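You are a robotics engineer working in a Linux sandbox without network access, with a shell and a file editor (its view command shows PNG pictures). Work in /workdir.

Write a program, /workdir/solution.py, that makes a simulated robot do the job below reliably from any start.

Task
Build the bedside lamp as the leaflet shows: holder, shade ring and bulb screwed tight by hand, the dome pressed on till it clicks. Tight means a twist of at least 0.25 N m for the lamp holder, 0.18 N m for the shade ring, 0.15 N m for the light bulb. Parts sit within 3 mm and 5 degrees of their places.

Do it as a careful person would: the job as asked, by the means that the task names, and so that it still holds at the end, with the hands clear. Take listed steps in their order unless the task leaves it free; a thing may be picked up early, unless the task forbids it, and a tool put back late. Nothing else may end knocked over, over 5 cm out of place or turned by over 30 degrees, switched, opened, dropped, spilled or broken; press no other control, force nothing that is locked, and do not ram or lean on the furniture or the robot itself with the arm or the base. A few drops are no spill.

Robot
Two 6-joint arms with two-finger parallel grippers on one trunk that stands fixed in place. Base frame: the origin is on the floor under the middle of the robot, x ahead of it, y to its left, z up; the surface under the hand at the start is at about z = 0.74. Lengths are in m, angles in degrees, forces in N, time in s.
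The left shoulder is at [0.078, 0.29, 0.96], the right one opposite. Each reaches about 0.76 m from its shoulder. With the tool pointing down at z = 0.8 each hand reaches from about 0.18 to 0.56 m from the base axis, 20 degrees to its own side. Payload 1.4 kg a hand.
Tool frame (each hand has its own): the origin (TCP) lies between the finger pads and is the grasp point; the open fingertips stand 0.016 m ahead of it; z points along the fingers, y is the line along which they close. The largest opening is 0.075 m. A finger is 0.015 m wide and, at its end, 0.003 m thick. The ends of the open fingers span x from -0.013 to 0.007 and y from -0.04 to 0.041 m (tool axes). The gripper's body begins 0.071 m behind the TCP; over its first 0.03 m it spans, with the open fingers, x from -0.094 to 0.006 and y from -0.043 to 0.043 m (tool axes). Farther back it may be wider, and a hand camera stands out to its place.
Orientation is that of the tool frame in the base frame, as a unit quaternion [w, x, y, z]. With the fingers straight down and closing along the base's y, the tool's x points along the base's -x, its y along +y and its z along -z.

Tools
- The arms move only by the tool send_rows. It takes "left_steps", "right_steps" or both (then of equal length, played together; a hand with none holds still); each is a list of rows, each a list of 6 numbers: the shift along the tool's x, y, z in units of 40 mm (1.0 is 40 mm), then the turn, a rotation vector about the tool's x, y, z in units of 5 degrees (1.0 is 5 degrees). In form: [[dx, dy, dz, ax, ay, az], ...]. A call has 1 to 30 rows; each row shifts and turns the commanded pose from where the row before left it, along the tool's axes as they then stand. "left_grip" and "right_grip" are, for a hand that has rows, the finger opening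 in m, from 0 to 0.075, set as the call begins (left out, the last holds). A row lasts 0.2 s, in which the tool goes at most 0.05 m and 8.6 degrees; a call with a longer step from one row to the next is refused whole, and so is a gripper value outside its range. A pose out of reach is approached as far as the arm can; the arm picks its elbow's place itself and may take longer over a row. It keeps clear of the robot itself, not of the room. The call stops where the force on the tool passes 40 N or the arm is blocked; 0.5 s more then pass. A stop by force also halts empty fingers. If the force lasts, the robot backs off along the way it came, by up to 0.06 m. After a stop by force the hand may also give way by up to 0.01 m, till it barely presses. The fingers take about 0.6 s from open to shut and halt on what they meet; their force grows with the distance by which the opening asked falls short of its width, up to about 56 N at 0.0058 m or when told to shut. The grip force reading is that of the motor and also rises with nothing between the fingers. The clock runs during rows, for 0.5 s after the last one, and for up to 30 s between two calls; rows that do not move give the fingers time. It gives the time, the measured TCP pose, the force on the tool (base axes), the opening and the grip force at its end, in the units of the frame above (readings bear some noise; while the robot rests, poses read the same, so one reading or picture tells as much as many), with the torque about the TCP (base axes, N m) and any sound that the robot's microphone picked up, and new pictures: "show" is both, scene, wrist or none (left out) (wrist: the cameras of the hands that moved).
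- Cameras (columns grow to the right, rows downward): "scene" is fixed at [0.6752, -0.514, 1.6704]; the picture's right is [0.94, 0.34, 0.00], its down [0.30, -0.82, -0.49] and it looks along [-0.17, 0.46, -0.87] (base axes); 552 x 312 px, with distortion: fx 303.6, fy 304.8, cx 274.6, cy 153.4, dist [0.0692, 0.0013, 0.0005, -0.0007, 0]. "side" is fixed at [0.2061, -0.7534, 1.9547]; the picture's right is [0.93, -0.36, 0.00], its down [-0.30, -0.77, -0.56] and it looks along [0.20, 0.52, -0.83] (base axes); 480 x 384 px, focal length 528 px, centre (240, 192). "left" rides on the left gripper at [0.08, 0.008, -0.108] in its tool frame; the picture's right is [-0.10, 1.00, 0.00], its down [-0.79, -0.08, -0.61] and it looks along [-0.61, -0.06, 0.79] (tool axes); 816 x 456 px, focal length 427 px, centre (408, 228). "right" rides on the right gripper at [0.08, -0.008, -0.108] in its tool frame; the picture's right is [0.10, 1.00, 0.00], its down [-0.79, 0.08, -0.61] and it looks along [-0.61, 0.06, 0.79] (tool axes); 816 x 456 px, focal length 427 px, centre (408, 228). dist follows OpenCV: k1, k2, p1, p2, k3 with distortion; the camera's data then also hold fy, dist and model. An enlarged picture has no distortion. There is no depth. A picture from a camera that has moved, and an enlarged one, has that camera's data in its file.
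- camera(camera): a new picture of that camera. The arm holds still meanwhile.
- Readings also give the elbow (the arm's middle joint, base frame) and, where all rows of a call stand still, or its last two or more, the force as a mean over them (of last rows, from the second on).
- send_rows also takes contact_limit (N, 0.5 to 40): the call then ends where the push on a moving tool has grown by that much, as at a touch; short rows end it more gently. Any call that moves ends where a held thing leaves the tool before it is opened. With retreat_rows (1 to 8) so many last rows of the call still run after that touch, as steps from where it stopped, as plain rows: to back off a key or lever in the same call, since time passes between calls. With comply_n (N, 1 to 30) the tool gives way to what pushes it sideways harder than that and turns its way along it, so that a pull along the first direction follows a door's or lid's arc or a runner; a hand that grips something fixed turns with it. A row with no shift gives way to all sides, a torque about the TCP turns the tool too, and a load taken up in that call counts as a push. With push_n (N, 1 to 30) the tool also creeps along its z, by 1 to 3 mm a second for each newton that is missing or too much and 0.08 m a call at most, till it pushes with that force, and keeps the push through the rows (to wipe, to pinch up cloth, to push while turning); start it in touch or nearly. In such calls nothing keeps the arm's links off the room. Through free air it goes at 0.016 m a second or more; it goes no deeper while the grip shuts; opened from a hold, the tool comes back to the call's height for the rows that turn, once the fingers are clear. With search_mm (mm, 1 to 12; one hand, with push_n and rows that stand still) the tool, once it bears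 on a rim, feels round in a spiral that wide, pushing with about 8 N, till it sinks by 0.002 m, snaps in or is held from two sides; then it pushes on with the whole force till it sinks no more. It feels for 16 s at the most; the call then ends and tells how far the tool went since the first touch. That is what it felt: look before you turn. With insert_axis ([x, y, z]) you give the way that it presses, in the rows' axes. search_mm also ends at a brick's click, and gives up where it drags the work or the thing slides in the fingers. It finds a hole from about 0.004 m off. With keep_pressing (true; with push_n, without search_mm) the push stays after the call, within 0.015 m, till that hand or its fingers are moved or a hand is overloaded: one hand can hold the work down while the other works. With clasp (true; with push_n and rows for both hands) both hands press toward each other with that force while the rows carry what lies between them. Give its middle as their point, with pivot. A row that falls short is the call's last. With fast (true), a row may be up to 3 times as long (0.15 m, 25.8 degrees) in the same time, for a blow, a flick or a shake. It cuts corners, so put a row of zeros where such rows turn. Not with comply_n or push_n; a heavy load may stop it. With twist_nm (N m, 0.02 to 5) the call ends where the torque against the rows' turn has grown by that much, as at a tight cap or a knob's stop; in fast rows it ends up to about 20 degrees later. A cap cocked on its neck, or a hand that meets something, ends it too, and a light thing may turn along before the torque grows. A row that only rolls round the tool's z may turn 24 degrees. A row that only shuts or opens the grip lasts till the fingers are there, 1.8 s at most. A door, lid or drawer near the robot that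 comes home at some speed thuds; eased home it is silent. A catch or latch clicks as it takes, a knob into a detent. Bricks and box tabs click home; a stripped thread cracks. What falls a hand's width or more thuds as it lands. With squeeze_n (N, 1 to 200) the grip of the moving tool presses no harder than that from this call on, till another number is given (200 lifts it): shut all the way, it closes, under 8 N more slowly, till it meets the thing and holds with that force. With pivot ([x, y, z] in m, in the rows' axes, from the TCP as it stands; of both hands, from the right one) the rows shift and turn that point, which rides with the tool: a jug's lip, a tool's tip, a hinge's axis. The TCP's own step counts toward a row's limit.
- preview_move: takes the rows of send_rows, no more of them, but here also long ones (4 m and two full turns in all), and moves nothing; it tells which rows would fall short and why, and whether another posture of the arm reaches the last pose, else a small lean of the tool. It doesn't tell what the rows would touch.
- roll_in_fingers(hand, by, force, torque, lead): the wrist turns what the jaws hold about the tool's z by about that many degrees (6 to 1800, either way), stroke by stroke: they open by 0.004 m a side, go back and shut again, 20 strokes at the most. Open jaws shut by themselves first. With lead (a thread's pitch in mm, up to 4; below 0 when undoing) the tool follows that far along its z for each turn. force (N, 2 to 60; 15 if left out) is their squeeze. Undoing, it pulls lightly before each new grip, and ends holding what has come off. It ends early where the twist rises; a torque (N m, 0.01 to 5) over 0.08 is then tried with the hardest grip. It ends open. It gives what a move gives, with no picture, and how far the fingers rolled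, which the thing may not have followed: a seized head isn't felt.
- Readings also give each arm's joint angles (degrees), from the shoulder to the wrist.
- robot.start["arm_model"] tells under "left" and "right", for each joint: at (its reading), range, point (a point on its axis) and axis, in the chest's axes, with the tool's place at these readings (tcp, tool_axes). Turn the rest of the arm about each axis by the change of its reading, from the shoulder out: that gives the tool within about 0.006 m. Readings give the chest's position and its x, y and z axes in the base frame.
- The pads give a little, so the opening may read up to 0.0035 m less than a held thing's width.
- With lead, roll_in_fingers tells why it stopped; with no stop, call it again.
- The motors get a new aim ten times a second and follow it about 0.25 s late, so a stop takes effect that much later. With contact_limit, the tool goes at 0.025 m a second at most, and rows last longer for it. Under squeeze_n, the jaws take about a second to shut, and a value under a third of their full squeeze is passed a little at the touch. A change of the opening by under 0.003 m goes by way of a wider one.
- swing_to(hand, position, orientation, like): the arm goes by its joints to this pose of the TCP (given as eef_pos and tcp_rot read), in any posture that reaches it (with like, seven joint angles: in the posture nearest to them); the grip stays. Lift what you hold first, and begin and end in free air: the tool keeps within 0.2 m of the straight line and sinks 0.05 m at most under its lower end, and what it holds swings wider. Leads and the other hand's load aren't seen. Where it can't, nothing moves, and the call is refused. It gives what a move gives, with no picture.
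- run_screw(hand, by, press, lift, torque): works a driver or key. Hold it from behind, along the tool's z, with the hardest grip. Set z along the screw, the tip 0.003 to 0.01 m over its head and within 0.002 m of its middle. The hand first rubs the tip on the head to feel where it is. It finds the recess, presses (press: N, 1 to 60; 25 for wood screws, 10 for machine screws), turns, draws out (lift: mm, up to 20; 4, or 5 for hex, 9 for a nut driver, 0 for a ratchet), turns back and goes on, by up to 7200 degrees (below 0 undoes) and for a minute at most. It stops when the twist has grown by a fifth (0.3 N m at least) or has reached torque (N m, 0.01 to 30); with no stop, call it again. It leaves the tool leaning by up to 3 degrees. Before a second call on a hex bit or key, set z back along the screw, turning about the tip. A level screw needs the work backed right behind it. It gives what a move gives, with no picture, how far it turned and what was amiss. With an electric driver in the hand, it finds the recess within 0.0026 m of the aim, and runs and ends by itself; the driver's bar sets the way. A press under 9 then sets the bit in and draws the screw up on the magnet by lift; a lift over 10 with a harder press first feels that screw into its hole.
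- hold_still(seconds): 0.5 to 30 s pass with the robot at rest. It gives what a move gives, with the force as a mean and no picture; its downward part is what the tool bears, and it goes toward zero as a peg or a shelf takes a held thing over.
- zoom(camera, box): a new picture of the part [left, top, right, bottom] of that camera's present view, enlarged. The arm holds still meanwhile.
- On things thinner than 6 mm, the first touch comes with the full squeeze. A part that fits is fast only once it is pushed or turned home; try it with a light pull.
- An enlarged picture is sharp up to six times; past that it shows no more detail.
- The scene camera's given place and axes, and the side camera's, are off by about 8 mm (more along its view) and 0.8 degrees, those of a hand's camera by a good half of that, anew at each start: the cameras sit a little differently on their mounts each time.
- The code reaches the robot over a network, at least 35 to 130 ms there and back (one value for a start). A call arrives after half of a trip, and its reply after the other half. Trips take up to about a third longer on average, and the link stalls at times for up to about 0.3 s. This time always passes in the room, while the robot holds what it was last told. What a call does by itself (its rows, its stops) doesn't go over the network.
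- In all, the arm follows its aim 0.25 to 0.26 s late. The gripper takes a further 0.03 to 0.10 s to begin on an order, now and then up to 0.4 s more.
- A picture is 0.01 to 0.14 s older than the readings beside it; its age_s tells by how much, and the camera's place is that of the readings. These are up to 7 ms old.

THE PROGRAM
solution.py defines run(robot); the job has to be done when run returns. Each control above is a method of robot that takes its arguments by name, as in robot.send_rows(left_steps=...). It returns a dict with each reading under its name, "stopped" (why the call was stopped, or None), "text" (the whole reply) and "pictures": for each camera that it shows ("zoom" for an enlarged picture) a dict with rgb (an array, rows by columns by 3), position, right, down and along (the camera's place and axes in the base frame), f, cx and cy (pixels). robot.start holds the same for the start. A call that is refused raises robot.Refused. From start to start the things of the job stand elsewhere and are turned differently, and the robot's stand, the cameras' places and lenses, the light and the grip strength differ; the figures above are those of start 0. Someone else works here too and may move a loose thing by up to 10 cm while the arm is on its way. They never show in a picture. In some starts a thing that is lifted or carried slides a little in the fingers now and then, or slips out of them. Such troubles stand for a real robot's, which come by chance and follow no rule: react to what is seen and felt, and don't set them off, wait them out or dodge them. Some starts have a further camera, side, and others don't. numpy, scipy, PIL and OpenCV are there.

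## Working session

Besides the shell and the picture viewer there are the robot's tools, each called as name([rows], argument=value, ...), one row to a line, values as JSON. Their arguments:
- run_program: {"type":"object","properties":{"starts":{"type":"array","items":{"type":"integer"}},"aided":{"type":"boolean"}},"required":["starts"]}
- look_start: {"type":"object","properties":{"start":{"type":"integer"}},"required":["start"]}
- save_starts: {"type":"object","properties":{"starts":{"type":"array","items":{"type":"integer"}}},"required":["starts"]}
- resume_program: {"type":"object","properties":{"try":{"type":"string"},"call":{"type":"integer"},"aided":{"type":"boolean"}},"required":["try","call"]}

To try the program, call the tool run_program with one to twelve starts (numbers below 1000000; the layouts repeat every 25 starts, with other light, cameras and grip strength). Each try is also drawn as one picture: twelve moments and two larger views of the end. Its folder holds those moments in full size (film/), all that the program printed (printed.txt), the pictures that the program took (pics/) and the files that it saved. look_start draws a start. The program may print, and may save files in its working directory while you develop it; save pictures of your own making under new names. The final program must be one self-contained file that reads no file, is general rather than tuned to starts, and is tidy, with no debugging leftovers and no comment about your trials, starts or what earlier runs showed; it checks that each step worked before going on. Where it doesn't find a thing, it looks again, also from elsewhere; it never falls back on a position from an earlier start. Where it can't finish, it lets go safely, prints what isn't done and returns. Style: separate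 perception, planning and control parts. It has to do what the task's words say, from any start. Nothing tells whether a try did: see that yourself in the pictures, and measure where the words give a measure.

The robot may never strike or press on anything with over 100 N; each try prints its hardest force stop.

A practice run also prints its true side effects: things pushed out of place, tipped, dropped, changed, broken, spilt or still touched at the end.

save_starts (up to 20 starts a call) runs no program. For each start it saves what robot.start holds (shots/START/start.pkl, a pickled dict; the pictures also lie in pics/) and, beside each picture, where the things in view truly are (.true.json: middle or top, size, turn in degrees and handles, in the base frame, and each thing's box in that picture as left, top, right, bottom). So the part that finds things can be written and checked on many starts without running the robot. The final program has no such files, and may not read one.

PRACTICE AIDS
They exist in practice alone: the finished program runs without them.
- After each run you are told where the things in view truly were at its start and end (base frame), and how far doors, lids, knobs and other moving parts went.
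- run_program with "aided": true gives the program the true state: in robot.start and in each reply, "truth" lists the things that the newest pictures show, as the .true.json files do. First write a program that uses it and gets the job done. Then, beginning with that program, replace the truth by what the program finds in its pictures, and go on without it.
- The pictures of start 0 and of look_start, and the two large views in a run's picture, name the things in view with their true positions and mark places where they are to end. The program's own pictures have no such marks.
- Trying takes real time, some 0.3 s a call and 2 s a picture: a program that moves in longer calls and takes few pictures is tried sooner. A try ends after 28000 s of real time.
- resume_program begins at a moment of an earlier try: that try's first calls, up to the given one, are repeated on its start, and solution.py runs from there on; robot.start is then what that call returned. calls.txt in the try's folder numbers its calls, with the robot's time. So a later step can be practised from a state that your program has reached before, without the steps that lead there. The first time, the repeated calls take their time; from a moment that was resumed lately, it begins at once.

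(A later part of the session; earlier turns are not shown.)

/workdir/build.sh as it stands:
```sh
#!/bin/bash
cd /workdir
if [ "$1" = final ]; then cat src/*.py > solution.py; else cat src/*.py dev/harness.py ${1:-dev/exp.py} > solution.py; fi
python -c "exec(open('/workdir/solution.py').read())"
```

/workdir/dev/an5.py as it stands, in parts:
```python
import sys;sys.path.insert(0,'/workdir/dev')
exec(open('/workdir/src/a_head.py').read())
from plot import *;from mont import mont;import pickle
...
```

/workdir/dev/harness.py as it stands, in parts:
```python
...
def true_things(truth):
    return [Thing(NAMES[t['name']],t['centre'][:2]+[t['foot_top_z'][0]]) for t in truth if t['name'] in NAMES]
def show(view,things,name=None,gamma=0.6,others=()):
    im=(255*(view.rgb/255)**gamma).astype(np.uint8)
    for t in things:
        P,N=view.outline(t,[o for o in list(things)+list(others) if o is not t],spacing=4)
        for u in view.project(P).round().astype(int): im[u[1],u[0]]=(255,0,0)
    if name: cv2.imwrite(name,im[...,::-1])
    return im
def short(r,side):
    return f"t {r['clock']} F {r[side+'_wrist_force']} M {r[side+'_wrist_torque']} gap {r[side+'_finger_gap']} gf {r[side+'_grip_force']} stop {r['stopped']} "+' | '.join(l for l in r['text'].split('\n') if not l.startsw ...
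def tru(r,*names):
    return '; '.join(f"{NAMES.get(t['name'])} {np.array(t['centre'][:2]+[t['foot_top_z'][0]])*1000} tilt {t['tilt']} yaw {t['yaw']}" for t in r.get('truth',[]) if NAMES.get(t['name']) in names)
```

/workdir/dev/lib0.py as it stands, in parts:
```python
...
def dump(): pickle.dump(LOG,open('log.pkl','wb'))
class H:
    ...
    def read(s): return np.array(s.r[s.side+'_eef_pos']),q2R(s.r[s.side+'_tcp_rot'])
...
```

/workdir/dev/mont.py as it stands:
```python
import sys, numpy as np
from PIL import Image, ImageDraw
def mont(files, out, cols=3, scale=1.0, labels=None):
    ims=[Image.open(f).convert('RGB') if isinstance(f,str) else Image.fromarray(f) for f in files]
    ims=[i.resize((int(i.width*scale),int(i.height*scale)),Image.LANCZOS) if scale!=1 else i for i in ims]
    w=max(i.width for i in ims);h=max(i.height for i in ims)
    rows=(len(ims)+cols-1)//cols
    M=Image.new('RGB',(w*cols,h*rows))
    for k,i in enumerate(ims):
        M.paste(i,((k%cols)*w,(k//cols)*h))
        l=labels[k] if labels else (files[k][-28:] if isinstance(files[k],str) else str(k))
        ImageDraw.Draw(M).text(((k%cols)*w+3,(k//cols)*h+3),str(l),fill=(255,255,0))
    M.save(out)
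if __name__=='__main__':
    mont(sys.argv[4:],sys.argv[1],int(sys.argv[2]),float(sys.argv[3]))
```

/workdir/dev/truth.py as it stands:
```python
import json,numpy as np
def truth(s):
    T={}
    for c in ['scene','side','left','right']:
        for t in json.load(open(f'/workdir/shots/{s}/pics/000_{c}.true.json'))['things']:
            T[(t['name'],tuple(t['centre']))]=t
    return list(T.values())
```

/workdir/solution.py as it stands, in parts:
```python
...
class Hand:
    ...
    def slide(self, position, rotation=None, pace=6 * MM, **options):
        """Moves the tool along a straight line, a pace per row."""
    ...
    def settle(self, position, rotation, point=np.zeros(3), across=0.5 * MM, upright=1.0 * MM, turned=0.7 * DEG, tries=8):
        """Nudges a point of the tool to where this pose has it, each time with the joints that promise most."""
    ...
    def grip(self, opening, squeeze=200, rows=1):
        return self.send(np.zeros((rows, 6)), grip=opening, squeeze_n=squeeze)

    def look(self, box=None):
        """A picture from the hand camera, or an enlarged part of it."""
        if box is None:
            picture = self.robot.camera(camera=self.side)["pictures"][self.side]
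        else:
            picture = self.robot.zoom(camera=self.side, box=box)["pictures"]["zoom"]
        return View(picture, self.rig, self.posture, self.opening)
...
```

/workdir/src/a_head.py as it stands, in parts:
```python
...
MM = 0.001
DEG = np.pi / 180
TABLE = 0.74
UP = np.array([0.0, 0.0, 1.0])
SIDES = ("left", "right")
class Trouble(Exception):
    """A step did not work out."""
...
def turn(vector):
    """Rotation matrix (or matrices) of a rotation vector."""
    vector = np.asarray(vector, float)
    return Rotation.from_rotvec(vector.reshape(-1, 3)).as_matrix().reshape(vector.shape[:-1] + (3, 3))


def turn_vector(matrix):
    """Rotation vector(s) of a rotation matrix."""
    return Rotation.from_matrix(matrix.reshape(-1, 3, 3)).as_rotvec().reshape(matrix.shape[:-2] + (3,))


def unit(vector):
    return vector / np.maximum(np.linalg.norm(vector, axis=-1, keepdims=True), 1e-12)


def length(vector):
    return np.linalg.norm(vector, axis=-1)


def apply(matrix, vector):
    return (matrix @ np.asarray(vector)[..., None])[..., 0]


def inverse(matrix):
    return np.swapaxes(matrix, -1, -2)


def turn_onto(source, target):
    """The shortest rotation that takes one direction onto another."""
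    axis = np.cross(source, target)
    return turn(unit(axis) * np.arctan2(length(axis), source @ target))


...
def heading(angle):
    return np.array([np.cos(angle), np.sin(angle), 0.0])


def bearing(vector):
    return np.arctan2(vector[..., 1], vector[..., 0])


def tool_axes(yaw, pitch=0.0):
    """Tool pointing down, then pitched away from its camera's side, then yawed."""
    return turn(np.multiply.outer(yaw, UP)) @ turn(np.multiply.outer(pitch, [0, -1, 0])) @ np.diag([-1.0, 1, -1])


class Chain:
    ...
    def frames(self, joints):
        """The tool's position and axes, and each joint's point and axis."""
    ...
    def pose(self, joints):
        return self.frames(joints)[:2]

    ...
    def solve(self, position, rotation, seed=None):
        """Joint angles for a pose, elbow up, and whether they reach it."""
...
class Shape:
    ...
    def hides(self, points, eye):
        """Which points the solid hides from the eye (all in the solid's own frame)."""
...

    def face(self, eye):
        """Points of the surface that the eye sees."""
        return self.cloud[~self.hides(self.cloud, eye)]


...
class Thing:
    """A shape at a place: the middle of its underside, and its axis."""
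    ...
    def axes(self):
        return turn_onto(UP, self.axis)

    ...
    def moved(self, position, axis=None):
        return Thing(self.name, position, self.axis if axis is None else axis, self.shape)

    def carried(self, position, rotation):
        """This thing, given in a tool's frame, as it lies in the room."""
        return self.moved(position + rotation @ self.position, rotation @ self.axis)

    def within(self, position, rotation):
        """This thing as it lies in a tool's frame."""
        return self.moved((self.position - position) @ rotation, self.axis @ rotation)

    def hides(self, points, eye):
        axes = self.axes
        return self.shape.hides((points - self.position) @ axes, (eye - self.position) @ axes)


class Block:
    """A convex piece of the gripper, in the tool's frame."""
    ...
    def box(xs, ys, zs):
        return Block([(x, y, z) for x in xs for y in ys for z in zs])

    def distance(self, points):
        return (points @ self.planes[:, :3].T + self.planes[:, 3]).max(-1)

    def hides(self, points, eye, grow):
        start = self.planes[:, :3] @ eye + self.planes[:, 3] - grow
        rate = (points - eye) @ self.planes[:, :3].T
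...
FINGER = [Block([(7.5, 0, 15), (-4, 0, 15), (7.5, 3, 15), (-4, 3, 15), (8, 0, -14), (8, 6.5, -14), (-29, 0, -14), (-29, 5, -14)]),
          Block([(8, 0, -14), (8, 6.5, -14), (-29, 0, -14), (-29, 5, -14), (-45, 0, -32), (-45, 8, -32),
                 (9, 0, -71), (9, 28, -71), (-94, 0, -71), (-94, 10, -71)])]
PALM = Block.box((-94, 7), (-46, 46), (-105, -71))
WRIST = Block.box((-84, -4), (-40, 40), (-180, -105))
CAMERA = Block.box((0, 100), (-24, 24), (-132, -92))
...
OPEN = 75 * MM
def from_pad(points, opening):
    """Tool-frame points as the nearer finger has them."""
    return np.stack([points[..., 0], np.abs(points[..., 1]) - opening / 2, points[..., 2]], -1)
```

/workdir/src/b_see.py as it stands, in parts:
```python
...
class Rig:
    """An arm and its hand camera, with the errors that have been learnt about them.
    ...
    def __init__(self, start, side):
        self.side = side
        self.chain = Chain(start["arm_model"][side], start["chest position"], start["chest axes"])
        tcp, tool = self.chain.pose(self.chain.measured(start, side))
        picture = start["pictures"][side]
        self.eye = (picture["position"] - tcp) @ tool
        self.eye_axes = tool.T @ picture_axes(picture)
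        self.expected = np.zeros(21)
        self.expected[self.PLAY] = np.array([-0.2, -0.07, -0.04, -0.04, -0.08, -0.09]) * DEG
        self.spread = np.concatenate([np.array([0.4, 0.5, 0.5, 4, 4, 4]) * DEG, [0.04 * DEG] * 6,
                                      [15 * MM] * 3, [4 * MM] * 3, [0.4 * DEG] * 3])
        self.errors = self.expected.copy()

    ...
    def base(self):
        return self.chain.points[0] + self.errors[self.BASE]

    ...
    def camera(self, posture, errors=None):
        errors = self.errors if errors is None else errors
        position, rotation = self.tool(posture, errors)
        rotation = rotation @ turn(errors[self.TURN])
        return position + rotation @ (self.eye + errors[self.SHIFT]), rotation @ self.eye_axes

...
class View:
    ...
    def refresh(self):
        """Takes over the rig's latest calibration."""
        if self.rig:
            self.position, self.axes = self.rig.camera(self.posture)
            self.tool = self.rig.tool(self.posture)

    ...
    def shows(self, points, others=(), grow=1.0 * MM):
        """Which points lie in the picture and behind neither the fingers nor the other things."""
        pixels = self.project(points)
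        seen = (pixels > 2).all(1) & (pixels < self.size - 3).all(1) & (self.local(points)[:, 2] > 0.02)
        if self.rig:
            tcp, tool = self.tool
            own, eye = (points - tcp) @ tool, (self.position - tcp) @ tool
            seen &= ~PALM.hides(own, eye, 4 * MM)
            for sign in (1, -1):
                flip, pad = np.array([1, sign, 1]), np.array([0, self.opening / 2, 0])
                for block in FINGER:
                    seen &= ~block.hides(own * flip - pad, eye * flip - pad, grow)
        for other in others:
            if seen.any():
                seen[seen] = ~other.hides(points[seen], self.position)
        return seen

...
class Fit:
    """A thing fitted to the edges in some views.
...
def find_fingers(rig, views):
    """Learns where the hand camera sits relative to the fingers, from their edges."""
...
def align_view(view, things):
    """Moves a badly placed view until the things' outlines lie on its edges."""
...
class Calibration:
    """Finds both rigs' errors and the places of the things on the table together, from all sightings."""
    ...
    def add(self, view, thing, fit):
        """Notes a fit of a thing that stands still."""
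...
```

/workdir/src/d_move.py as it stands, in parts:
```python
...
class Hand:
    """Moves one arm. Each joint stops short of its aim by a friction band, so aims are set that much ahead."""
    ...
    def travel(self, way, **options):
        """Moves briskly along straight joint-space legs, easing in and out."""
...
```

View /workdir/runs/015_start6/survey.png

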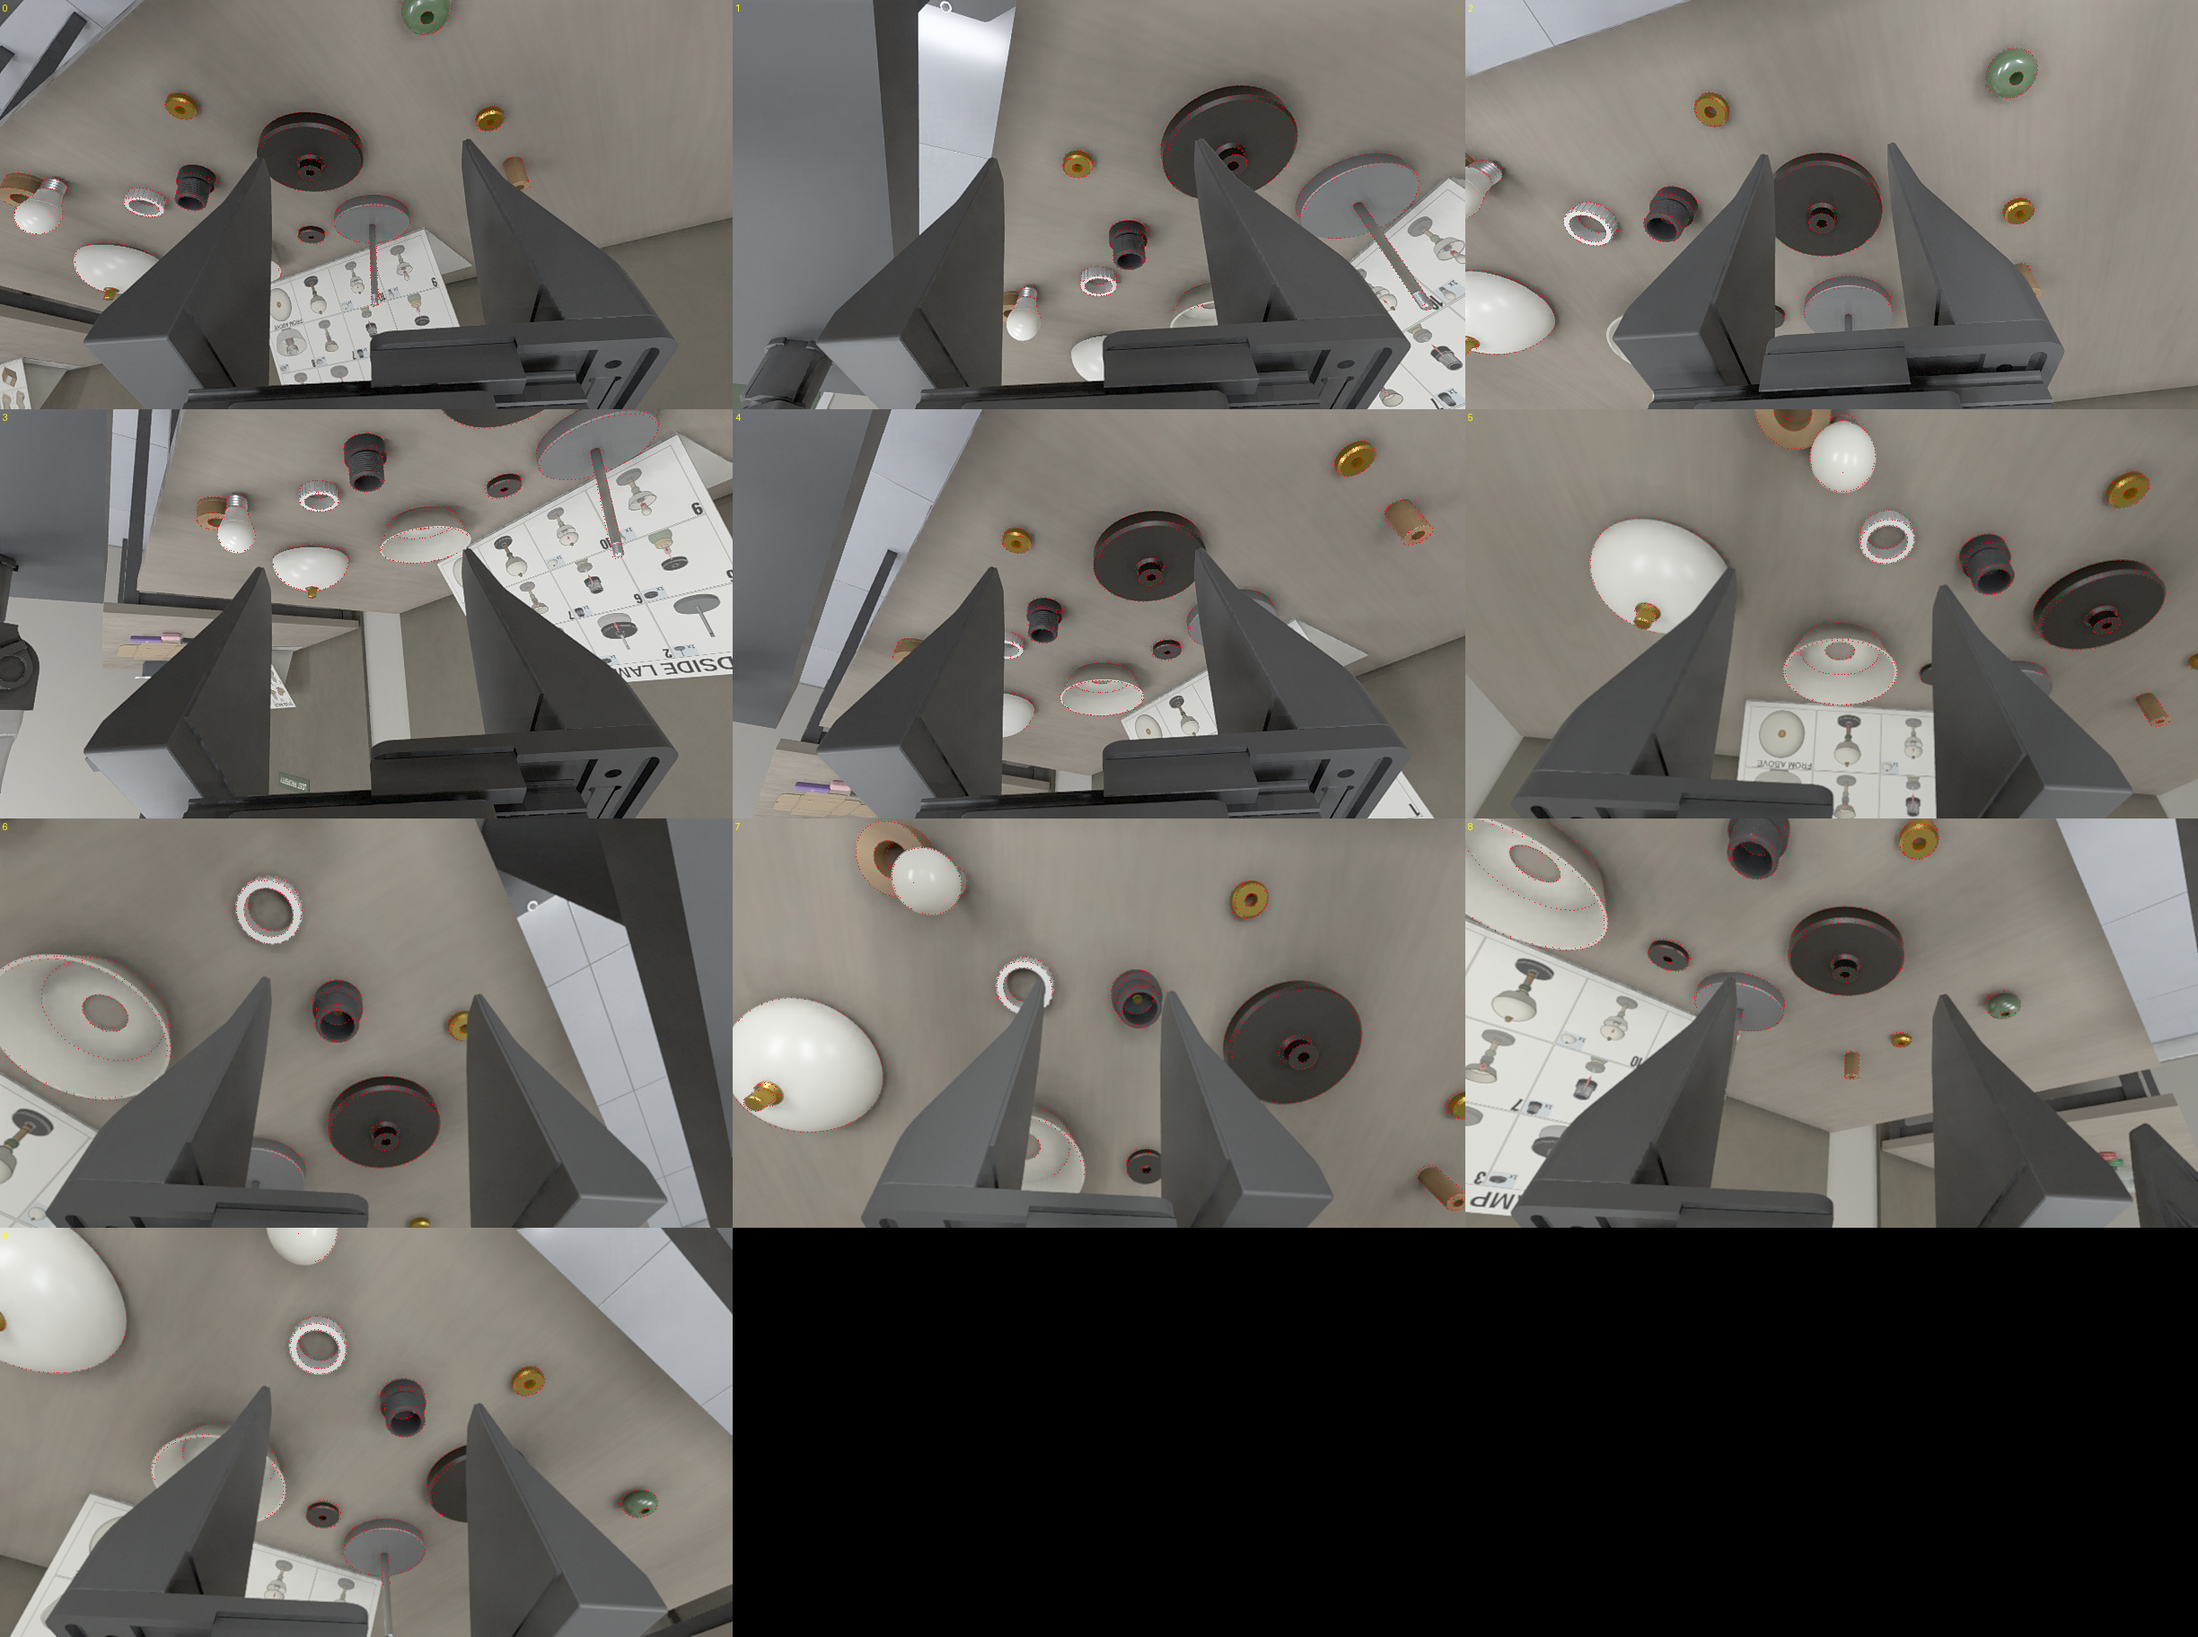

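```bash
cd /workdir; cat > dev/exp.py <<'E'
def run(robot):
    rigs=[Rig(robot.start,s) for s in SIDES];hands=[Hand(robot,r) for r in rigs]
    for h in hands: h.travel([np.array([50 if h.side=='left' else -50,-5,110,50,90,0])*DEG])
    h=hands[1];rig=h.rig
    h.travel([rig.solve(np.array([.36,-.05,1.0]),tool_axes(30*DEG,25*DEG))[0]])
    def prev(poses):
        P=[rig.chain.pose(h.joints+h.lead)]+poses;p=np.array([x[0] for x in P]);R=np.array([x[1] for x in P]);b=inverse(R[:-1])
        rows=np.c_[apply(b,np.diff(p,axis=0))/.04,turn_vector(b@R[1:])/(5*DEG)]
        return robot.preview_move(right_steps=rows.tolist())
    first=True
    for y,z,yaw,pitch in((0,.78,0,0),(0,.9,0,0),(0,.96,0,0),(0,.78,0,45),(0,.78,45,45),(-.15,.78,0,45),(-.15,.78,30,30),(-.3,.78,0,0),(-.3,.78,0,30),(-.15,.88,30,45)):
        R=tool_axes(yaw*DEG,pitch*DEG);xs=np.arange(.42,.02,-.02)
        r=prev([(np.array([x,y,z]),R) for x in xs])
        ok=[x for x in xs if rig.solve(np.array([x,y,z]),R)[1]>0]
        print((y,z,yaw,pitch),'kin',np.round(ok[-1:],2).tolist(),list(r) if first else '',r['text'][:330 if first else 170].replace('\n',' '));first=False
E
./build.sh; python dev/mont.py view/a.png 3 1 shots/{0,4,9,15,17,20}/pics/000_scene.png
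```

```text
(no output)
```

run_program(starts=[0])

```text
start 0: the program ran to its end; ended at 17 s after 13 calls; force stops 0; side effects: none; picture: runs/016_start0/film.png
truly, at the start (base frame, m): lamp foot middle [0.622, 0.121, 0.811], turned 14.0 degrees; foot cover middle [0.36, 0.1, 0.757], turned 83.0 degrees; brass collar middle [0.552, 0.283, 0.745], turned -154.0 degrees; wooden sleeve middle [0.516, 0.233, 0.76], turned 163.0 degrees; green bead middle [0.494, 0.093, 0.752], turned 42.0 degrees; brass collar middle [0.597, 0.344, 0.745], turned -72.0 degrees; dark spacer middle [0.328, -0.015, 0.745], turned 16.0 degrees; lamp shade middle [0.644, -0.146, 0.76], turned -93.0 degrees; lamp holder middle [0.339, -0.125, 0.762], turned -37.0 degrees; shade ring middle [0.494, -0.125, 0.748], turned -123.0 degrees; light bulb middle [0.451, -0.297, 0.778], turned 32.0 degrees; opal dome middle [0.621, -0.361, 0.778], turned 13.0 degrees; bulb stand middle [0.345, -0.22, 0.751], turned -90.0 degrees
truly, at the end (base frame, m): lamp foot middle [0.622, 0.121, 0.811], turned 14.0 degrees; foot cover middle [0.36, 0.1, 0.757], turned 83.0 degrees; brass collar middle [0.552, 0.283, 0.745], turned -154.0 degrees; wooden sleeve middle [0.516, 0.233, 0.76], turned 163.0 degrees; green bead middle [0.494, 0.093, 0.752], turned 42.0 degrees; brass collar middle [0.597, 0.344, 0.745], turned -72.0 degrees; dark spacer middle [0.328, -0.015, 0.745], turned 16.0 degrees; lamp shade middle [0.644, -0.146, 0.76], turned -93.0 degrees; lamp holder middle [0.339, -0.125, 0.762], turned -37.0 degrees; shade ring middle [0.494, -0.125, 0.748], turned -123.0 degrees; light bulb middle [0.451, -0.297, 0.778], turned 32.0 degrees; opal dome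 middle [0.621, -0.361, 0.778], turned 13.0 degrees; bulb stand middle [0.345, -0.22, 0.751], turned -90.0 degrees
(0, 0.78, 0, 0) kin [0.04] ['stopped', 'text', 'right hand would fall short', 'pictures'] right hand would fall short: row 9, 10, 11, 12, 13, 14, 15, 16, 17, 18, 19, 20 (row 9: the arm would meet the other arm; short by 0.016 m and 0.0 degrees; no clear posture reaches the last pose from here)
(0, 0.9, 0, 0) kin [0.04]  right hand would fall short: row 1, 8, 9, 10, 11, 12, 13, 14, 15, 16, 17, 18, 19, 20 (row 1: joint 4 at its end (1 is at the shoulder); short by 0.005 m and 1.0 degrees; 
(0, 0.96, 0, 0) kin [0.04]  right hand would fall short: row 1, 2, 3, 4, 8, 9, 10, 11, 12, 13, 14, 15, 16, 17, 18, 19, 20 (row 1: joint 4 at its end (1 is at the shoulder); short by 0.025 m and 11.0
(0, 0.78, 0, 45) kin [0.04]  right hand would fall short: row 3, 4, 5, 6, 7, 8, 9, 10, 11, 12, 13, 14, 15, 16, 17, 18, 19, 20 (row 3: the arm would meet the other arm; short by 0.006 m and 0.0 degree
(0, 0.78, 45, 45) kin [0.04]  right hand would fall short: row 9, 10, 11, 12, 13, 14, 15, 16, 17, 18, 19, 20 (row 9: the arm would meet the robot's body; short by 0.014 m and 0.0 degrees; no clear pos
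(-0.15, 0.78, 0, 45) kin [0.1]  right hand would fall short: row 7, 8, 9, 10, 11, 12, 13, 14, 15, 16, 17, 18, 19, 20 (row 7: the arm would meet the robot's body; short by 0.02 m and 0.0 degrees; no clea
(-0.15, 0.78, 30, 30) kin [0.04]  right hand would fall short: row 8, 9, 10, 11, 12, 13, 14, 15, 16, 17, 18, 19, 20 (row 8: the arm would meet the robot's body; short by 0.011 m and 0.0 degrees; no clear 
(-0.3, 0.78, 0, 0) kin [0.1]  right hand would fall short: row 13, 14, 15, 16, 17, 18, 19, 20 (row 13: the arm would meet the robot's body; short by 0.021 m and 0.0 degrees; no clear posture reaches t
(-0.3, 0.78, 0, 30) kin [0.24]  right hand would fall short: row 7, 8, 9, 10, 11, 12, 13, 14, 15, 16, 17, 18, 19, 20 (row 7: the arm would meet the robot's body; short by 0.011 m and 0.0 degrees; no cle
(-0.15, 0.88, 30, 45) kin [0.04]  right hand would fall short: row 12, 13, 14, 15, 16, 17, 18, 19, 20 (row 12: the arm would meet the robot's body; short by 0.018 m and 0.0 degrees; another posture of the
```

View /workdir/view/a.png

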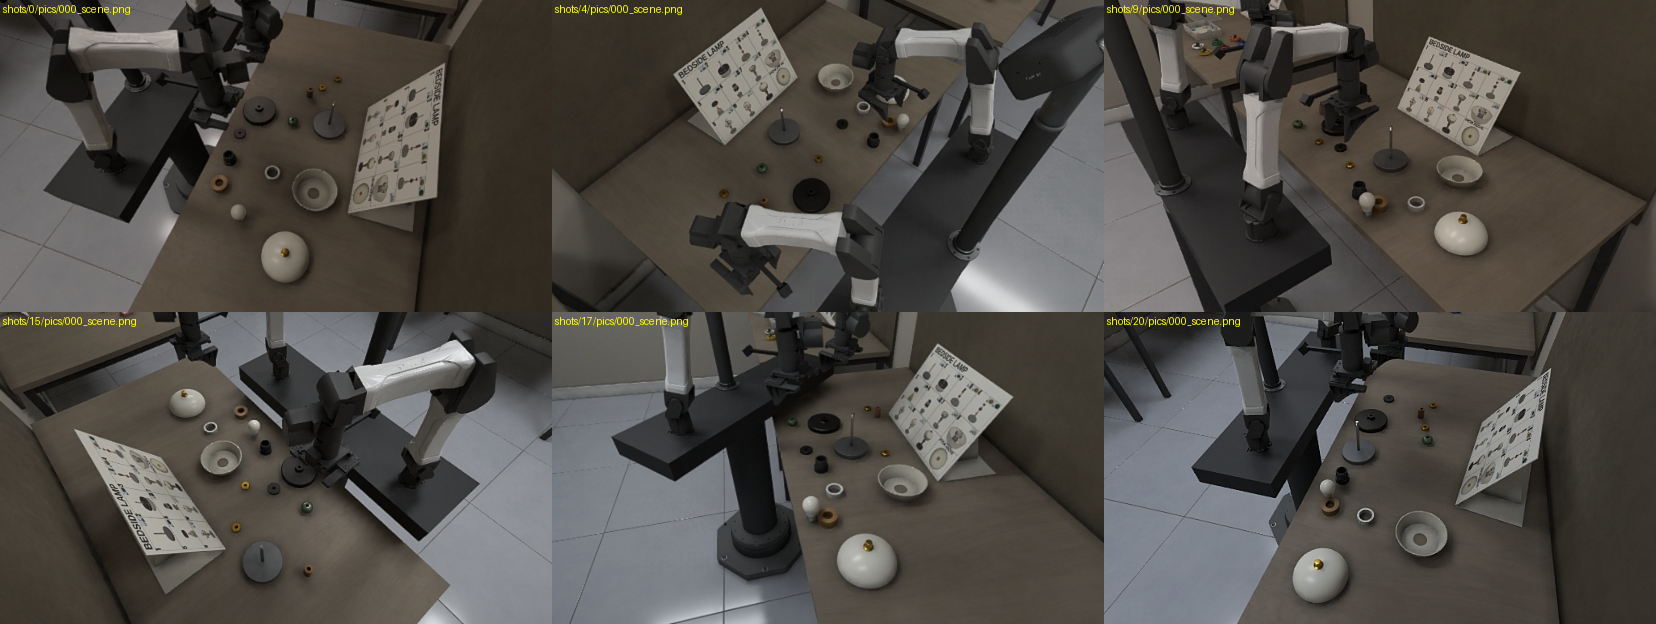

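```bash
cd /workdir; cat > src/c_plan.py <<'E'


# ======================================================================================
# Planning
# ======================================================================================

class Grasp:
    """The tool's pose in a thing's own frame; any turn of it about the thing's axis does as well."""

    def __init__(self, position, rotation, width, cost=0.0):
        self.position, self.rotation, self.width, self.cost = position, rotation, width, cost

    @staticmethod
    def of(held, width):
        """The grasp that a thing is in, from where it lies in the tool's frame."""
        return Grasp(-held.position @ held.axes, held.axes.T, width)

    @property
    def opening(self):
        return min(self.width + 22 * MM, OPEN)

    def held(self, thing):
        return thing.moved(np.zeros(3), UP).within(self.position, self.rotation)

    def poses(self, thing, spins):
        spin = thing.axes @ turn(np.multiply.outer(spins, UP))
        return thing.position + spin @ self.position, spin @ self.rotation


# Where the fingers pinch each part: the height on it and its width there, and the spot of the pads (tool x and z), in mm.
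PINCHES = {"foot": (105, 9.6, -3, 2), "cover": (31.5, 26, 2, 10), "collar": (9.5, 30, 2, 10), "sleeve": (28, 24, 0, 6),
           "bead": (12.5, 40, 1, 8), "spacer": (9.5, 44, 2, 10), "holder": (32, 37.4, -2, 3), "ring": (10, 50, 1, 9),
           "bulb": (53.7, 45, -2, 3), "dome": (71.5, 14.2, 2, 10)}
SPINS = np.arange(0, 360, 12) * DEG


def grasps_for(name, pitches):
    """Grasps of a part, leaning by each of the pitches (degrees, the best first)."""
    grasps = []
    for rank, pitch in enumerate(pitches):
        if name == "shade":
            for sign in (1, -1):
                rotation = turn([-sign * 22 * DEG, 0, 0]) @ tool_axes(0.0, pitch * DEG)
                grasps.append(Grasp(np.array([0, sign * 65.2, 30.5]) * MM - rotation @ [0, 0, 6 * MM], rotation, 2.5 * MM, rank))
        else:
            height, width, x, z = np.array(PINCHES[name]) * MM
            rotation = tool_axes(0.0, pitch * DEG)
            grasps.append(Grasp(UP * height - rotation @ [x, 0, z], rotation, width, rank))
    return grasps


def grid(xs, ys, zs):
    return np.stack(np.meshgrid(xs, ys, zs), -1).reshape(-1, 3)


ROBOT_STAND = np.vstack([grid([0.16], np.arange(-0.42, 0.43, 0.015), [0.8, 0.82, 0.84, 0.86]),
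                         grid([0.04, 0.08, 0.12], np.arange(-0.42, 0.43, 0.02), [0.86]),
                         grid([-0.01], [-0.03, 0.03], np.arange(0.88, 1.4, 0.03))])


def arm_balls(points):
    """Middles of balls, 45 mm in radius, that cover an arm from its base to its wrist."""
    share = np.linspace(0, 1, 6)[:, None]
    links = [points[..., k, None, :] * (1 - share) + points[..., k + 1, None, :] * share for k in (1, 2)]
    return np.concatenate([points[..., :1, :]] + links + [points[..., 4:, :]], -2)


def outskirts(things, bases):
    """A wall that leans outward round the ground taken by the things: what lies beyond has not been seen."""
    ring = np.array([heading(angle) for angle in np.arange(0, 360, 30) * DEG])
    ground = np.vstack([thing.position + ring * thing.shape.radius for thing in things] + [base + ring * 0.3 for base in bases])
    corners = ground[ConvexHull(ground[:, :2]).vertices] * [1, 1, 0]
    wall = []
    for a, b in zip(corners, np.roll(corners, -1, 0)):
        outward = unit(np.cross(b - a, UP))
        for height in np.arange(0.02, 0.29, 0.025) if outward[0] > 0.2 else ():
            wall.append(np.linspace(a, b, int(length(b - a) / 0.025) + 2) + outward * (0.03 + 0.7 * height) + UP * (TABLE + height))
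    return np.vstack(wall)


class Space:
    """The room that one arm has among the things, the robot's stand and the other arm."""

    def __init__(self, rig, things, fixed, other_frames):
        self.rig = rig
        tcp, tool, points, _ = other_frames
        other_hand = grid(np.linspace(-0.095, 0.1, 7), [-0.065, 0, 0.065], [-0.17, -0.13, -0.1, -0.07])
        other_hand = np.vstack([other_hand[(other_hand[:, 0] < 0.01) | (other_hand[:, 1] == 0)], grid([-0.02, 0.008], [-0.045, 0, 0.045], [-0.03, 0.016])])
        self.points = np.vstack([thing.cloud for thing in things] + [ROBOT_STAND, fixed, other_hand @ tool.T + tcp])
        self.high_points = self.points[self.points[:, 2] > TABLE + 0.045][::2]
        self.other_balls = arm_balls(points)

    def clearance(self, joints, opening, held=None, table=True):
        """The least gap round the arm, its hand and what it holds, for each row of joint readings; 40 mm at the most."""
        gaps = []
        fingers = np.vstack([(block.corners + [0, opening / 2, 0]) * [1, sign, 1] for block in FINGER for sign in (1, -1)])
        corners = np.vstack([fingers, PALM.corners, CAMERA.corners] + ([] if held is None else [held.cloud]))
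        for tcp, tool, points, _ in zip(*self.rig.frames(np.atleast_2d(joints))):
            balls = arm_balls(points)
            own = np.vstack([self.points, balls[:3] + unit(tcp - balls[:3]) * 0.045]) - tcp
            own = own[length(own) < 0.22] @ tool
            gap = [0.04, length(balls[:, None] - self.other_balls).min() - 0.1, length(balls[-4:, None] - self.high_points).min() - 0.045]
            near = [block.distance(own) for block in (PALM, WRIST, CAMERA)] + [block.distance(from_pad(own, opening)) for block in FINGER]
            near += [block.distance((self.other_balls - tcp) @ tool) - 0.055 for block in (PALM, WRIST, CAMERA)]
            if held is not None:
                near.append(held.shape.distance((own - held.position) @ held.axes))
            if table:
                near.append(tcp[2] + corners @ tool[2] - TABLE)
            else:
                near.append(tcp[2] + CAMERA.corners @ tool[2] - TABLE)
            gaps.append(min(min(gap), np.concatenate(near).min()))
        return np.array(gaps)

    def leg_is_free(self, a, b, opening, held, ends):
        """Whether a straight joint-space leg keeps its distance; next to the route's ends less is asked."""
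        tcp, tool = self.rig.frames(np.linspace(a, b, 5))[:2]
        sweep = length(np.diff(tcp, axis=0)).sum() + 0.1 * length(turn_vector(tool[0].T @ tool[-1]))
        joints = np.linspace(a, b, int(sweep / 0.015) + 2)
        tcp = self.rig.frames(joints)[0]
        needed = np.min([np.full(len(tcp), 0.018)] + [gap - 2 * MM + 0.15 * length(tcp - end) for end, gap in ends], 0)
        order = np.argsort(np.arange(len(joints)) % 4, kind="stable")
        return all(self.clearance(joints[k], opening, held)[0] >= needed[k] for k in order)

    def route(self, start, goal, opening, held=None):
        """Joint readings to pass through on a free way from start to goal."""
        ends = [(self.rig.frames(q)[0], min(self.clearance(q, opening, held)[0], 0.018)) for q in (start, goal)]
        nodes = [start, goal]
        for joints in (start, goal, (start + goal) / 2):
            tcp, tool = self.rig.frames(joints)[:2]
            back = unit((self.rig.base - tcp) * [1, 1, 0])
            for up, inward, tip in ((0.05, 0, 0), (0.1, 0, 0), (0.05, 0.08, 0), (0.12, 0.1, 0), (0.1, 0.03, 20), (0.17, 0.05, 25), (0.25, 0.1, 40)):
                via, room = self.rig.solve(tcp + UP * up + back * inward, turn(np.cross(UP, back) * tip * DEG) @ tool, joints)
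                if room > 1 * DEG:
                    nodes.append(via)
        nodes += [np.array([angle, *folded]) for angle in np.linspace(start[0], goal[0], 3)
                  for folded in np.array([[-5, 110, 50, 90, 0], [0, 85, 50, 90, 0]]) * DEG]
        nodes = np.array(nodes)
        cost = length((nodes[:, None] - nodes) * [1, 1, 1, 0.6, 0.4, 0.3]) + 0.1
        checked = set()
        while True:
            way = cheapest_way(cost)
            if way is None:
                raise Trouble("the %s arm has no free way" % self.rig.side)
            for leg in zip(way, way[1:]):
                if leg not in checked and not self.leg_is_free(*nodes[list(leg)], opening, held, ends):
                    cost[leg] = np.inf
                    break
                checked.add(leg)
            else:
                return nodes[way[1:]]

    def choose(self, grasp, stops, opening, carrying, spins=SPINS, needed=3 * MM, taste=None):
        """The best turn of a grasp about the thing's axis, for the thing at each of the stops in turn.

        Gives (merit, spin, joint readings at the stops), or None.
        """
        solved = [self.rig.solve(*grasp.poses(stop, spins)) for stop in stops]
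        joints, room = np.stack([s[0] for s in solved], 1), np.min([s[1] for s in solved], 0)
        merit = np.minimum(room / (12 * DEG), 1) * 3 - length(joints[:, 0, 4:] - [90 * DEG, 0]) - grasp.cost
        merit = merit if taste is None else merit + taste(joints)
        best = None
        for k in sorted(np.flatnonzero(room > 2 * DEG), key=lambda k: -merit[k]):
            if best and merit[k] + 4 < best[0]:
                break
            gap = self.clearance(joints[k], opening, grasp.held(stops[0]) if carrying else None, table=False).min()
            score = merit[k] + 4 * min(gap / 0.015, 1)
            if gap > needed and (best is None or score > best[0]):
                best = score, spins[k], joints[k]
        return best


def cheapest_way(cost):
    """The nodes on the cheapest way from node 0 to node 1, or None."""
    total, before = cost[0].copy(), np.zeros(len(cost), int)
    for _ in range(4):
        through = total[:, None] + cost
        better = through.min(0) < total
        total, before = np.where(better, through.min(0), total), np.where(better, through.argmin(0), before)
    if np.isinf(total[1]):
        return None
    way = [1]
    while way[0]:
        way.insert(0, int(before[way[0]]))
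    return way
E
python - <<'E'
import re
p='/workdir/src/a_head.py';s=open(p).read()
s=s.replace('''    def face(self, eye):''','''    def distance(self, points):
        """Distance from the cylinder that encloses the solid."""
        return np.maximum(length(points[..., :2]) - self.radius, np.abs(points[..., 2] - self.height / 2) - self.height / 2)

    def face(self, eye):''')
s=s.replace("PALM = Block.box((-94, 7), (-46, 46), (-105, -71))","PALM = Block.box((-94, 7), (-46, 46), (-105, -71))\nRACKS = Block.box((-94, 9), (-70, 70), (-105, -58))")
open(p,'w').write(s)
p='/workdir/src/b_see.py';s=open(p).read()
s=s.replace("~PALM.hides(own, eye, 4 * MM)","~RACKS.hides(own, eye, 1 * MM)")
open(p,'w').write(s)
E
cat > dev/base.py <<'E'
def aim_pose(rig,target,reach,height,swing,tip):
    out=bearing(target-rig.base);p=rig.base+heading(out)*reach;p[2]=height
    d=target-p
    return p,tool_axes(out+swing,max(0,np.arctan2(length(d[:2])+0.08,height+0.1-TABLE)-28*DEG+tip))
def parkq(h): return np.array([50 if h.side=='left' else -50,-5,110,50,90,0])*DEG
class Dev:
    def __init__(s,robot):
        s.robot=robot;s.n=0
        if 'arm_model' not in robot.start:
            s.__dict__.update(pickle.load(open(STATE,'rb')));s.robot=robot
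            for h in s.hands: h.robot=robot
            return
        s.T=true_things(robot.start['truth']);s.things=[t.moved(t.position) for t in s.T]
        s.rigs=[Rig(robot.start,x) for x in SIDES];s.hands=[Hand(robot,r) for r in s.rigs];s.cal=Calibration(s.rigs)
        s.wall=outskirts(s.things,[r.base for r in s.rigs]);s.stack=[]
        for h in s.hands: h.travel([parkq(h)])
        for h in s.hands:
            rig=h.rig;mid=np.mean([t.position for t in s.things],0);sg=1 if h.side=='left' else -1
            views=[]
            for dy,reach,height,swing,tip in((.2,.22,.97,0,0),(.05,.28,.95,-25,-10),(0,.3,.96,35,-20),(-.1,.3,.97,0,15),(0,.33,.94,10,-30),(.1,.25,.97,-10,-5)):
                p,R=aim_pose(rig,mid+[0,sg*dy,0],reach,height,swing*sg*DEG,tip*DEG);q,room=rig.solve(p,R)
                if room<0: continue
                h.travel([q],rest=3,grip=OPEN if len(views)%3<2 else 0.045);views.append(h.look())
            h.travel([parkq(h)],grip=OPEN);find_fingers(rig,views)
            for k,v in enumerate(views):
                v.refresh()
                if k<2: align_view(v,s.things)
                s.learn(v,10*MM,6*MM)
            print(h.side,rig.errors[:6]/DEG,rig.errors[12:18]*1000)
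        s.L,s.R=s.hands
    def save(s,name):
        d=dict(s.__dict__);d.pop('robot')
        for h in s.hands: h.robot=None
        import types;m=sys.modules.setdefault(Thing.__module__,types.ModuleType('m'));m.__dict__.update({k:v for k,v in globals().items() if isinstance(v,type)})
        pickle.dump(d,open(name,'wb'))
        for h in s.hands: h.robot=s.robot
    def get(s,n): return [t for t in s.things if t.name==n and t not in s.stack][0]
    def others(s,*no): return [t for t in s.things if t not in no]
    def learn(s,v,spread=4*MM,slack=3*MM):
        for t in s.things:
            if t in s.stack[1:]: continue
            f=Fit([v],t,spread,slack,s.others(t))
            if f.count>25 and f.support>0.5: s.cal.add(v,t,f)
        s.cal.solve(5);v.refresh()
    def space(s,h,*no):
        o=s.hands[h.side=='left'];return Space(h.rig,s.others(*no),s.wall,o.rig.frames(o.joints))
    def goto(s,h,q,**k): 
        r=h.travel(s.space(h).route(h.joints,q,max(h.opening,k.get('grip',0)),h.held),**k)
        if r: print('travel stopped',r)
    def truth(s,*n):
        r=s.robot.camera(camera='scene');print('   TRUTH',tru(r,*n))
    def snap(s,v,things,tag):
        s.n+=1;show(v,things,f'v{s.n:02d}_{tag}.png')
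    def pick(s,h,t,pitches,stops=None,squeeze=30):
        best=None
        for g in grasps_for(t.name,pitches):
            c=s.space(h,t).choose(g,[t,t.moved(t.position+UP*.04)],g.opening,False)
            d=(0,) if stops is None else s.space(h,t,*s.stack).choose(g,stops,g.opening,False)
            if c and d and(best is None or c[0]+d[0]>best[0]): best=c[0]+d[0],g,c
        _,g,(_,spin,qs)=best
        p,R=g.poses(t,spin);back=unit(UP-R[:,2]*.6)
        s.goto(h,h.rig.solve(p+back*.055,R,qs[0])[0],grip=g.opening,rest=3)
        v=h.look();s.learn(v);f=Fit([v],t,[3*MM,3*MM,.2*MM],3*MM,s.others(t));print('PICK',t.name,h.side,'rank',g.cost,'q',qs[0]/DEG,'local',(f.thing.position-t.position)*1000,'sup',round(f.support,2))
        p,R=g.poses(f.thing,spin)
        h.slide(p+back*.008,R);h.slide(p+UP*MM,R,pace=3*MM);m=h.settle(p,R,across=1*MM,upright=.6*MM,turned=1.2*DEG)
        v=h.look();f2=Fit([v],f.thing,[1*MM,1*MM,1*MM],2*MM,s.others(t));print('  at',(h.pose[0]-p)*1000,'refit',(f2.thing.position-f.thing.position)*1000,short(h.reply,h.side));s.snap(v,[f2.thing],t.name+'_at')
        h.grip(0,squeeze,rows=1);h.grip(0,squeeze,rows=2);print('  shut',short(h.reply,h.side))
        held=f.thing.within(*h.pose)
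        if t.name!='shade': held.position[1]-=held.at(PINCHES[t.name][0]*MM)[1]
        s.things.remove(t);h.held=held;h.width=g.width
        h.slide(h.pose[0]+UP*.035,R,rest=3);print('  up',short(h.reply,h.side))
        s.inhand(h)
        return g
    def inhand(s,h):
        v=h.look();f=Fit([v],h.held.carried(*h.pose),2*MM,3*MM,tilt=4*DEG);n=f.thing.within(*h.pose)
        print('  inhand',(n.middle-h.held.middle)*1000,np.cross(h.held.axis,n.axis)/DEG,'sup',round(f.support,2),f.count,'room',f.thing.position*1000,f.thing.axis[:2]/DEG);s.snap(v,[f.thing],h.held.name+'_held');h.held=n
        return v
    def put(s,h,where):
        t=h.held.moved(where,UP);g=Grasp.of(h.held,h.width)
        _,spin,qs=s.space(h).choose(g,[t,t.moved(where+UP*.04)],g.opening,True)
        p,R=g.poses(t,spin);s.goto(h,qs[1]);h.slide(p+UP*.004,R);h.settle(p+UP*.002,R,across=2*MM,turned=1*DEG);h.slide(p-UP*.001,R,pace=1.5*MM)
        print('PUT',t.name,(h.pose[0]-p)*1000,short(h.reply,h.side))
        t=h.held.carried(*h.pose);t=t.moved([*t.position[:2],TABLE],UP);h.grip(g.opening,rows=2);h.held=None
        h.slide(p+unit(UP*.5-R[:,2])*.06,R,rest=3);s.things.append(t);v=h.look();s.learn(v);s.snap(v,[t],t.name+'_put');print('  ->',t.position*1000);s.truth(t.name)
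        return t
    def thread(s,h,seat):
        foot=s.stack[0];t=h.held;top=foot.shape.height;g=Grasp.of(t,h.width)
        at=lambda z:t.moved(foot.at(z),UP)
        _,spin,qs=s.space(h,*s.stack).choose(g,[at(seat),at(top+.025)],g.opening,False)
        s.goto(h,qs[1],rest=3);v=s.inhand(h);g=Grasp.of(h.held,h.width)
        def pose(z):
            R=h.pose[1];R=turn_onto(R@h.held.axis,UP)@R
            return foot.at(z)-R@h.held.position,R
        f=Fit([v],foot,[2*MM,2*MM,.3*MM],3*MM,s.others(foot)+[h.held.carried(*h.pose)]);print('THREAD',t.name,qs[0]/DEG,'foot',(f.thing.position-foot.position)*1000,round(f.support,2),f.count);s.snap(v,[f.thing],'stem')
        p,R=pose(top+.004);h.slide(p,R);p,R=pose(top+.0015);h.settle(p,R,h.held.position)
        v=h.look();f=Fit([v],foot,[2*MM,2*MM,.3*MM],3*MM,s.others(foot)+[h.held.carried(*h.pose)]);print('  hover',(h.pose[0]-p)*1000,'foot',(f.thing.position-foot.position)*1000,round(f.support,2),short(h.reply,h.side));s.snap(v,[f.thing,h.held.carried(*h.pose)],'hover');s.truth('foot',t.name)
        for z in [top-.004,top-.012]+list(np.linspace(top-.012,seat+.002,int((top-.012-seat)/.03)+2)[1:]):
            if z<seat: continue
            p,R=pose(z);r=h.slide(p,R,pace=3*MM if z>top-.015 else 6*MM);print('  z',round(z*1000),(h.pose[0]-p)*1000,short(h.reply,h.side))
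            if h.pose[0][2]-p[2]>.006: raise Trouble('stuck')
        s.truth('foot',t.name)
        h.grip(g.opening,rows=2);h.held=None;n=at(seat);s.things.append(n);s.stack.append(n)
        h.slide(p+unit(UP*.2-R[:,2])*.05,R,rest=3);v=h.look();s.learn(v);s.snap(v,s.stack,'done');s.truth('foot',t.name)
E
cat > dev/exp.py <<'E'
def run(robot):
    d=Dev(robot);L,R=d.L,d.R
    d.pick(R,d.get('foot'),(45,55),squeeze=200)
    d.stack.append(d.put(R,np.array([.30,-.10,TABLE])))
    z=0
    for n,h,dz in(('cover',R,0.0342),('collar',L,.011),('sleeve',L,.04),('bead',L,.024),('collar',L,.011),('spacer',L,.01)):
        o=d.hands[h.side=='left']
        if length(o.joints-parkq(o))>.1: d.goto(o,parkq(o))
        d.pick(h,d.get(n),(45,50,38) if z<.04 else (35,45,50));d.thread(h,z);z+=dz
    d.goto(L,parkq(L));d.save('state.pkl')
E
cat > build.sh <<'E'
#!/bin/bash
cd /workdir
if [ "$1" = final ]; then cat src/*.py > solution.py; else cat src/*.py dev/harness.py ${@:-dev/base.py dev/exp.py} > solution.py; fi
python -c "exec(open('/workdir/solution.py').read())"
E
./build.sh; python - <<'E'
import sys;sys.path.insert(0,'/workdir/dev')
from truth import truth
for s in(24,14): print([(t['name'][-6:],t['centre'][:2]) for t in truth(s)])
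E
```

```text
[('p foot', [0.422, -0.104]), (' cover', [0.674, 0.262]), ('collar', [0.617, -0.044]), ('sleeve', [0.593, -0.12]), ('n bead', [0.428, 0.098]), ('collar', [0.615, 0.069]), ('spacer', [0.505, 0.182]), (' shade', [0.677, -0.348]), ('holder', [0.404, -0.255]), ('e ring', [0.52, -0.269]), ('t bulb', [0.441, -0.465]), ('l dome', [0.523, -0.521]), (' stand', [0.397, -0.399])]
[('p foot', [0.457, -0.085]), (' cover', [0.304, -0.103]), ('collar', [0.29, 0.302]), ('sleeve', [0.462, 0.179]), ('n bead', [0.583, -0.153]), ('collar', [0.511, 0.118]), ('spacer', [0.568, 0.221]), (' shade', [0.565, -0.341]), ('holder', [0.318, -0.218]), ('e ring', [0.399, -0.233]), ('t bulb', [0.287, -0.3]), ('l dome', [0.37, -0.527]), (' stand', [0.287, -0.3])]
```

```bash
cd /workdir; sed -i "s/\[.30,-.10,TABLE\]/[.29,-.135,TABLE]/; s/('collar',L,.011),('spacer',L,.01)/('collar',R,.011),('spacer',R,.01)/" dev/exp.py; ./build.sh
```

```text
(no output)
```

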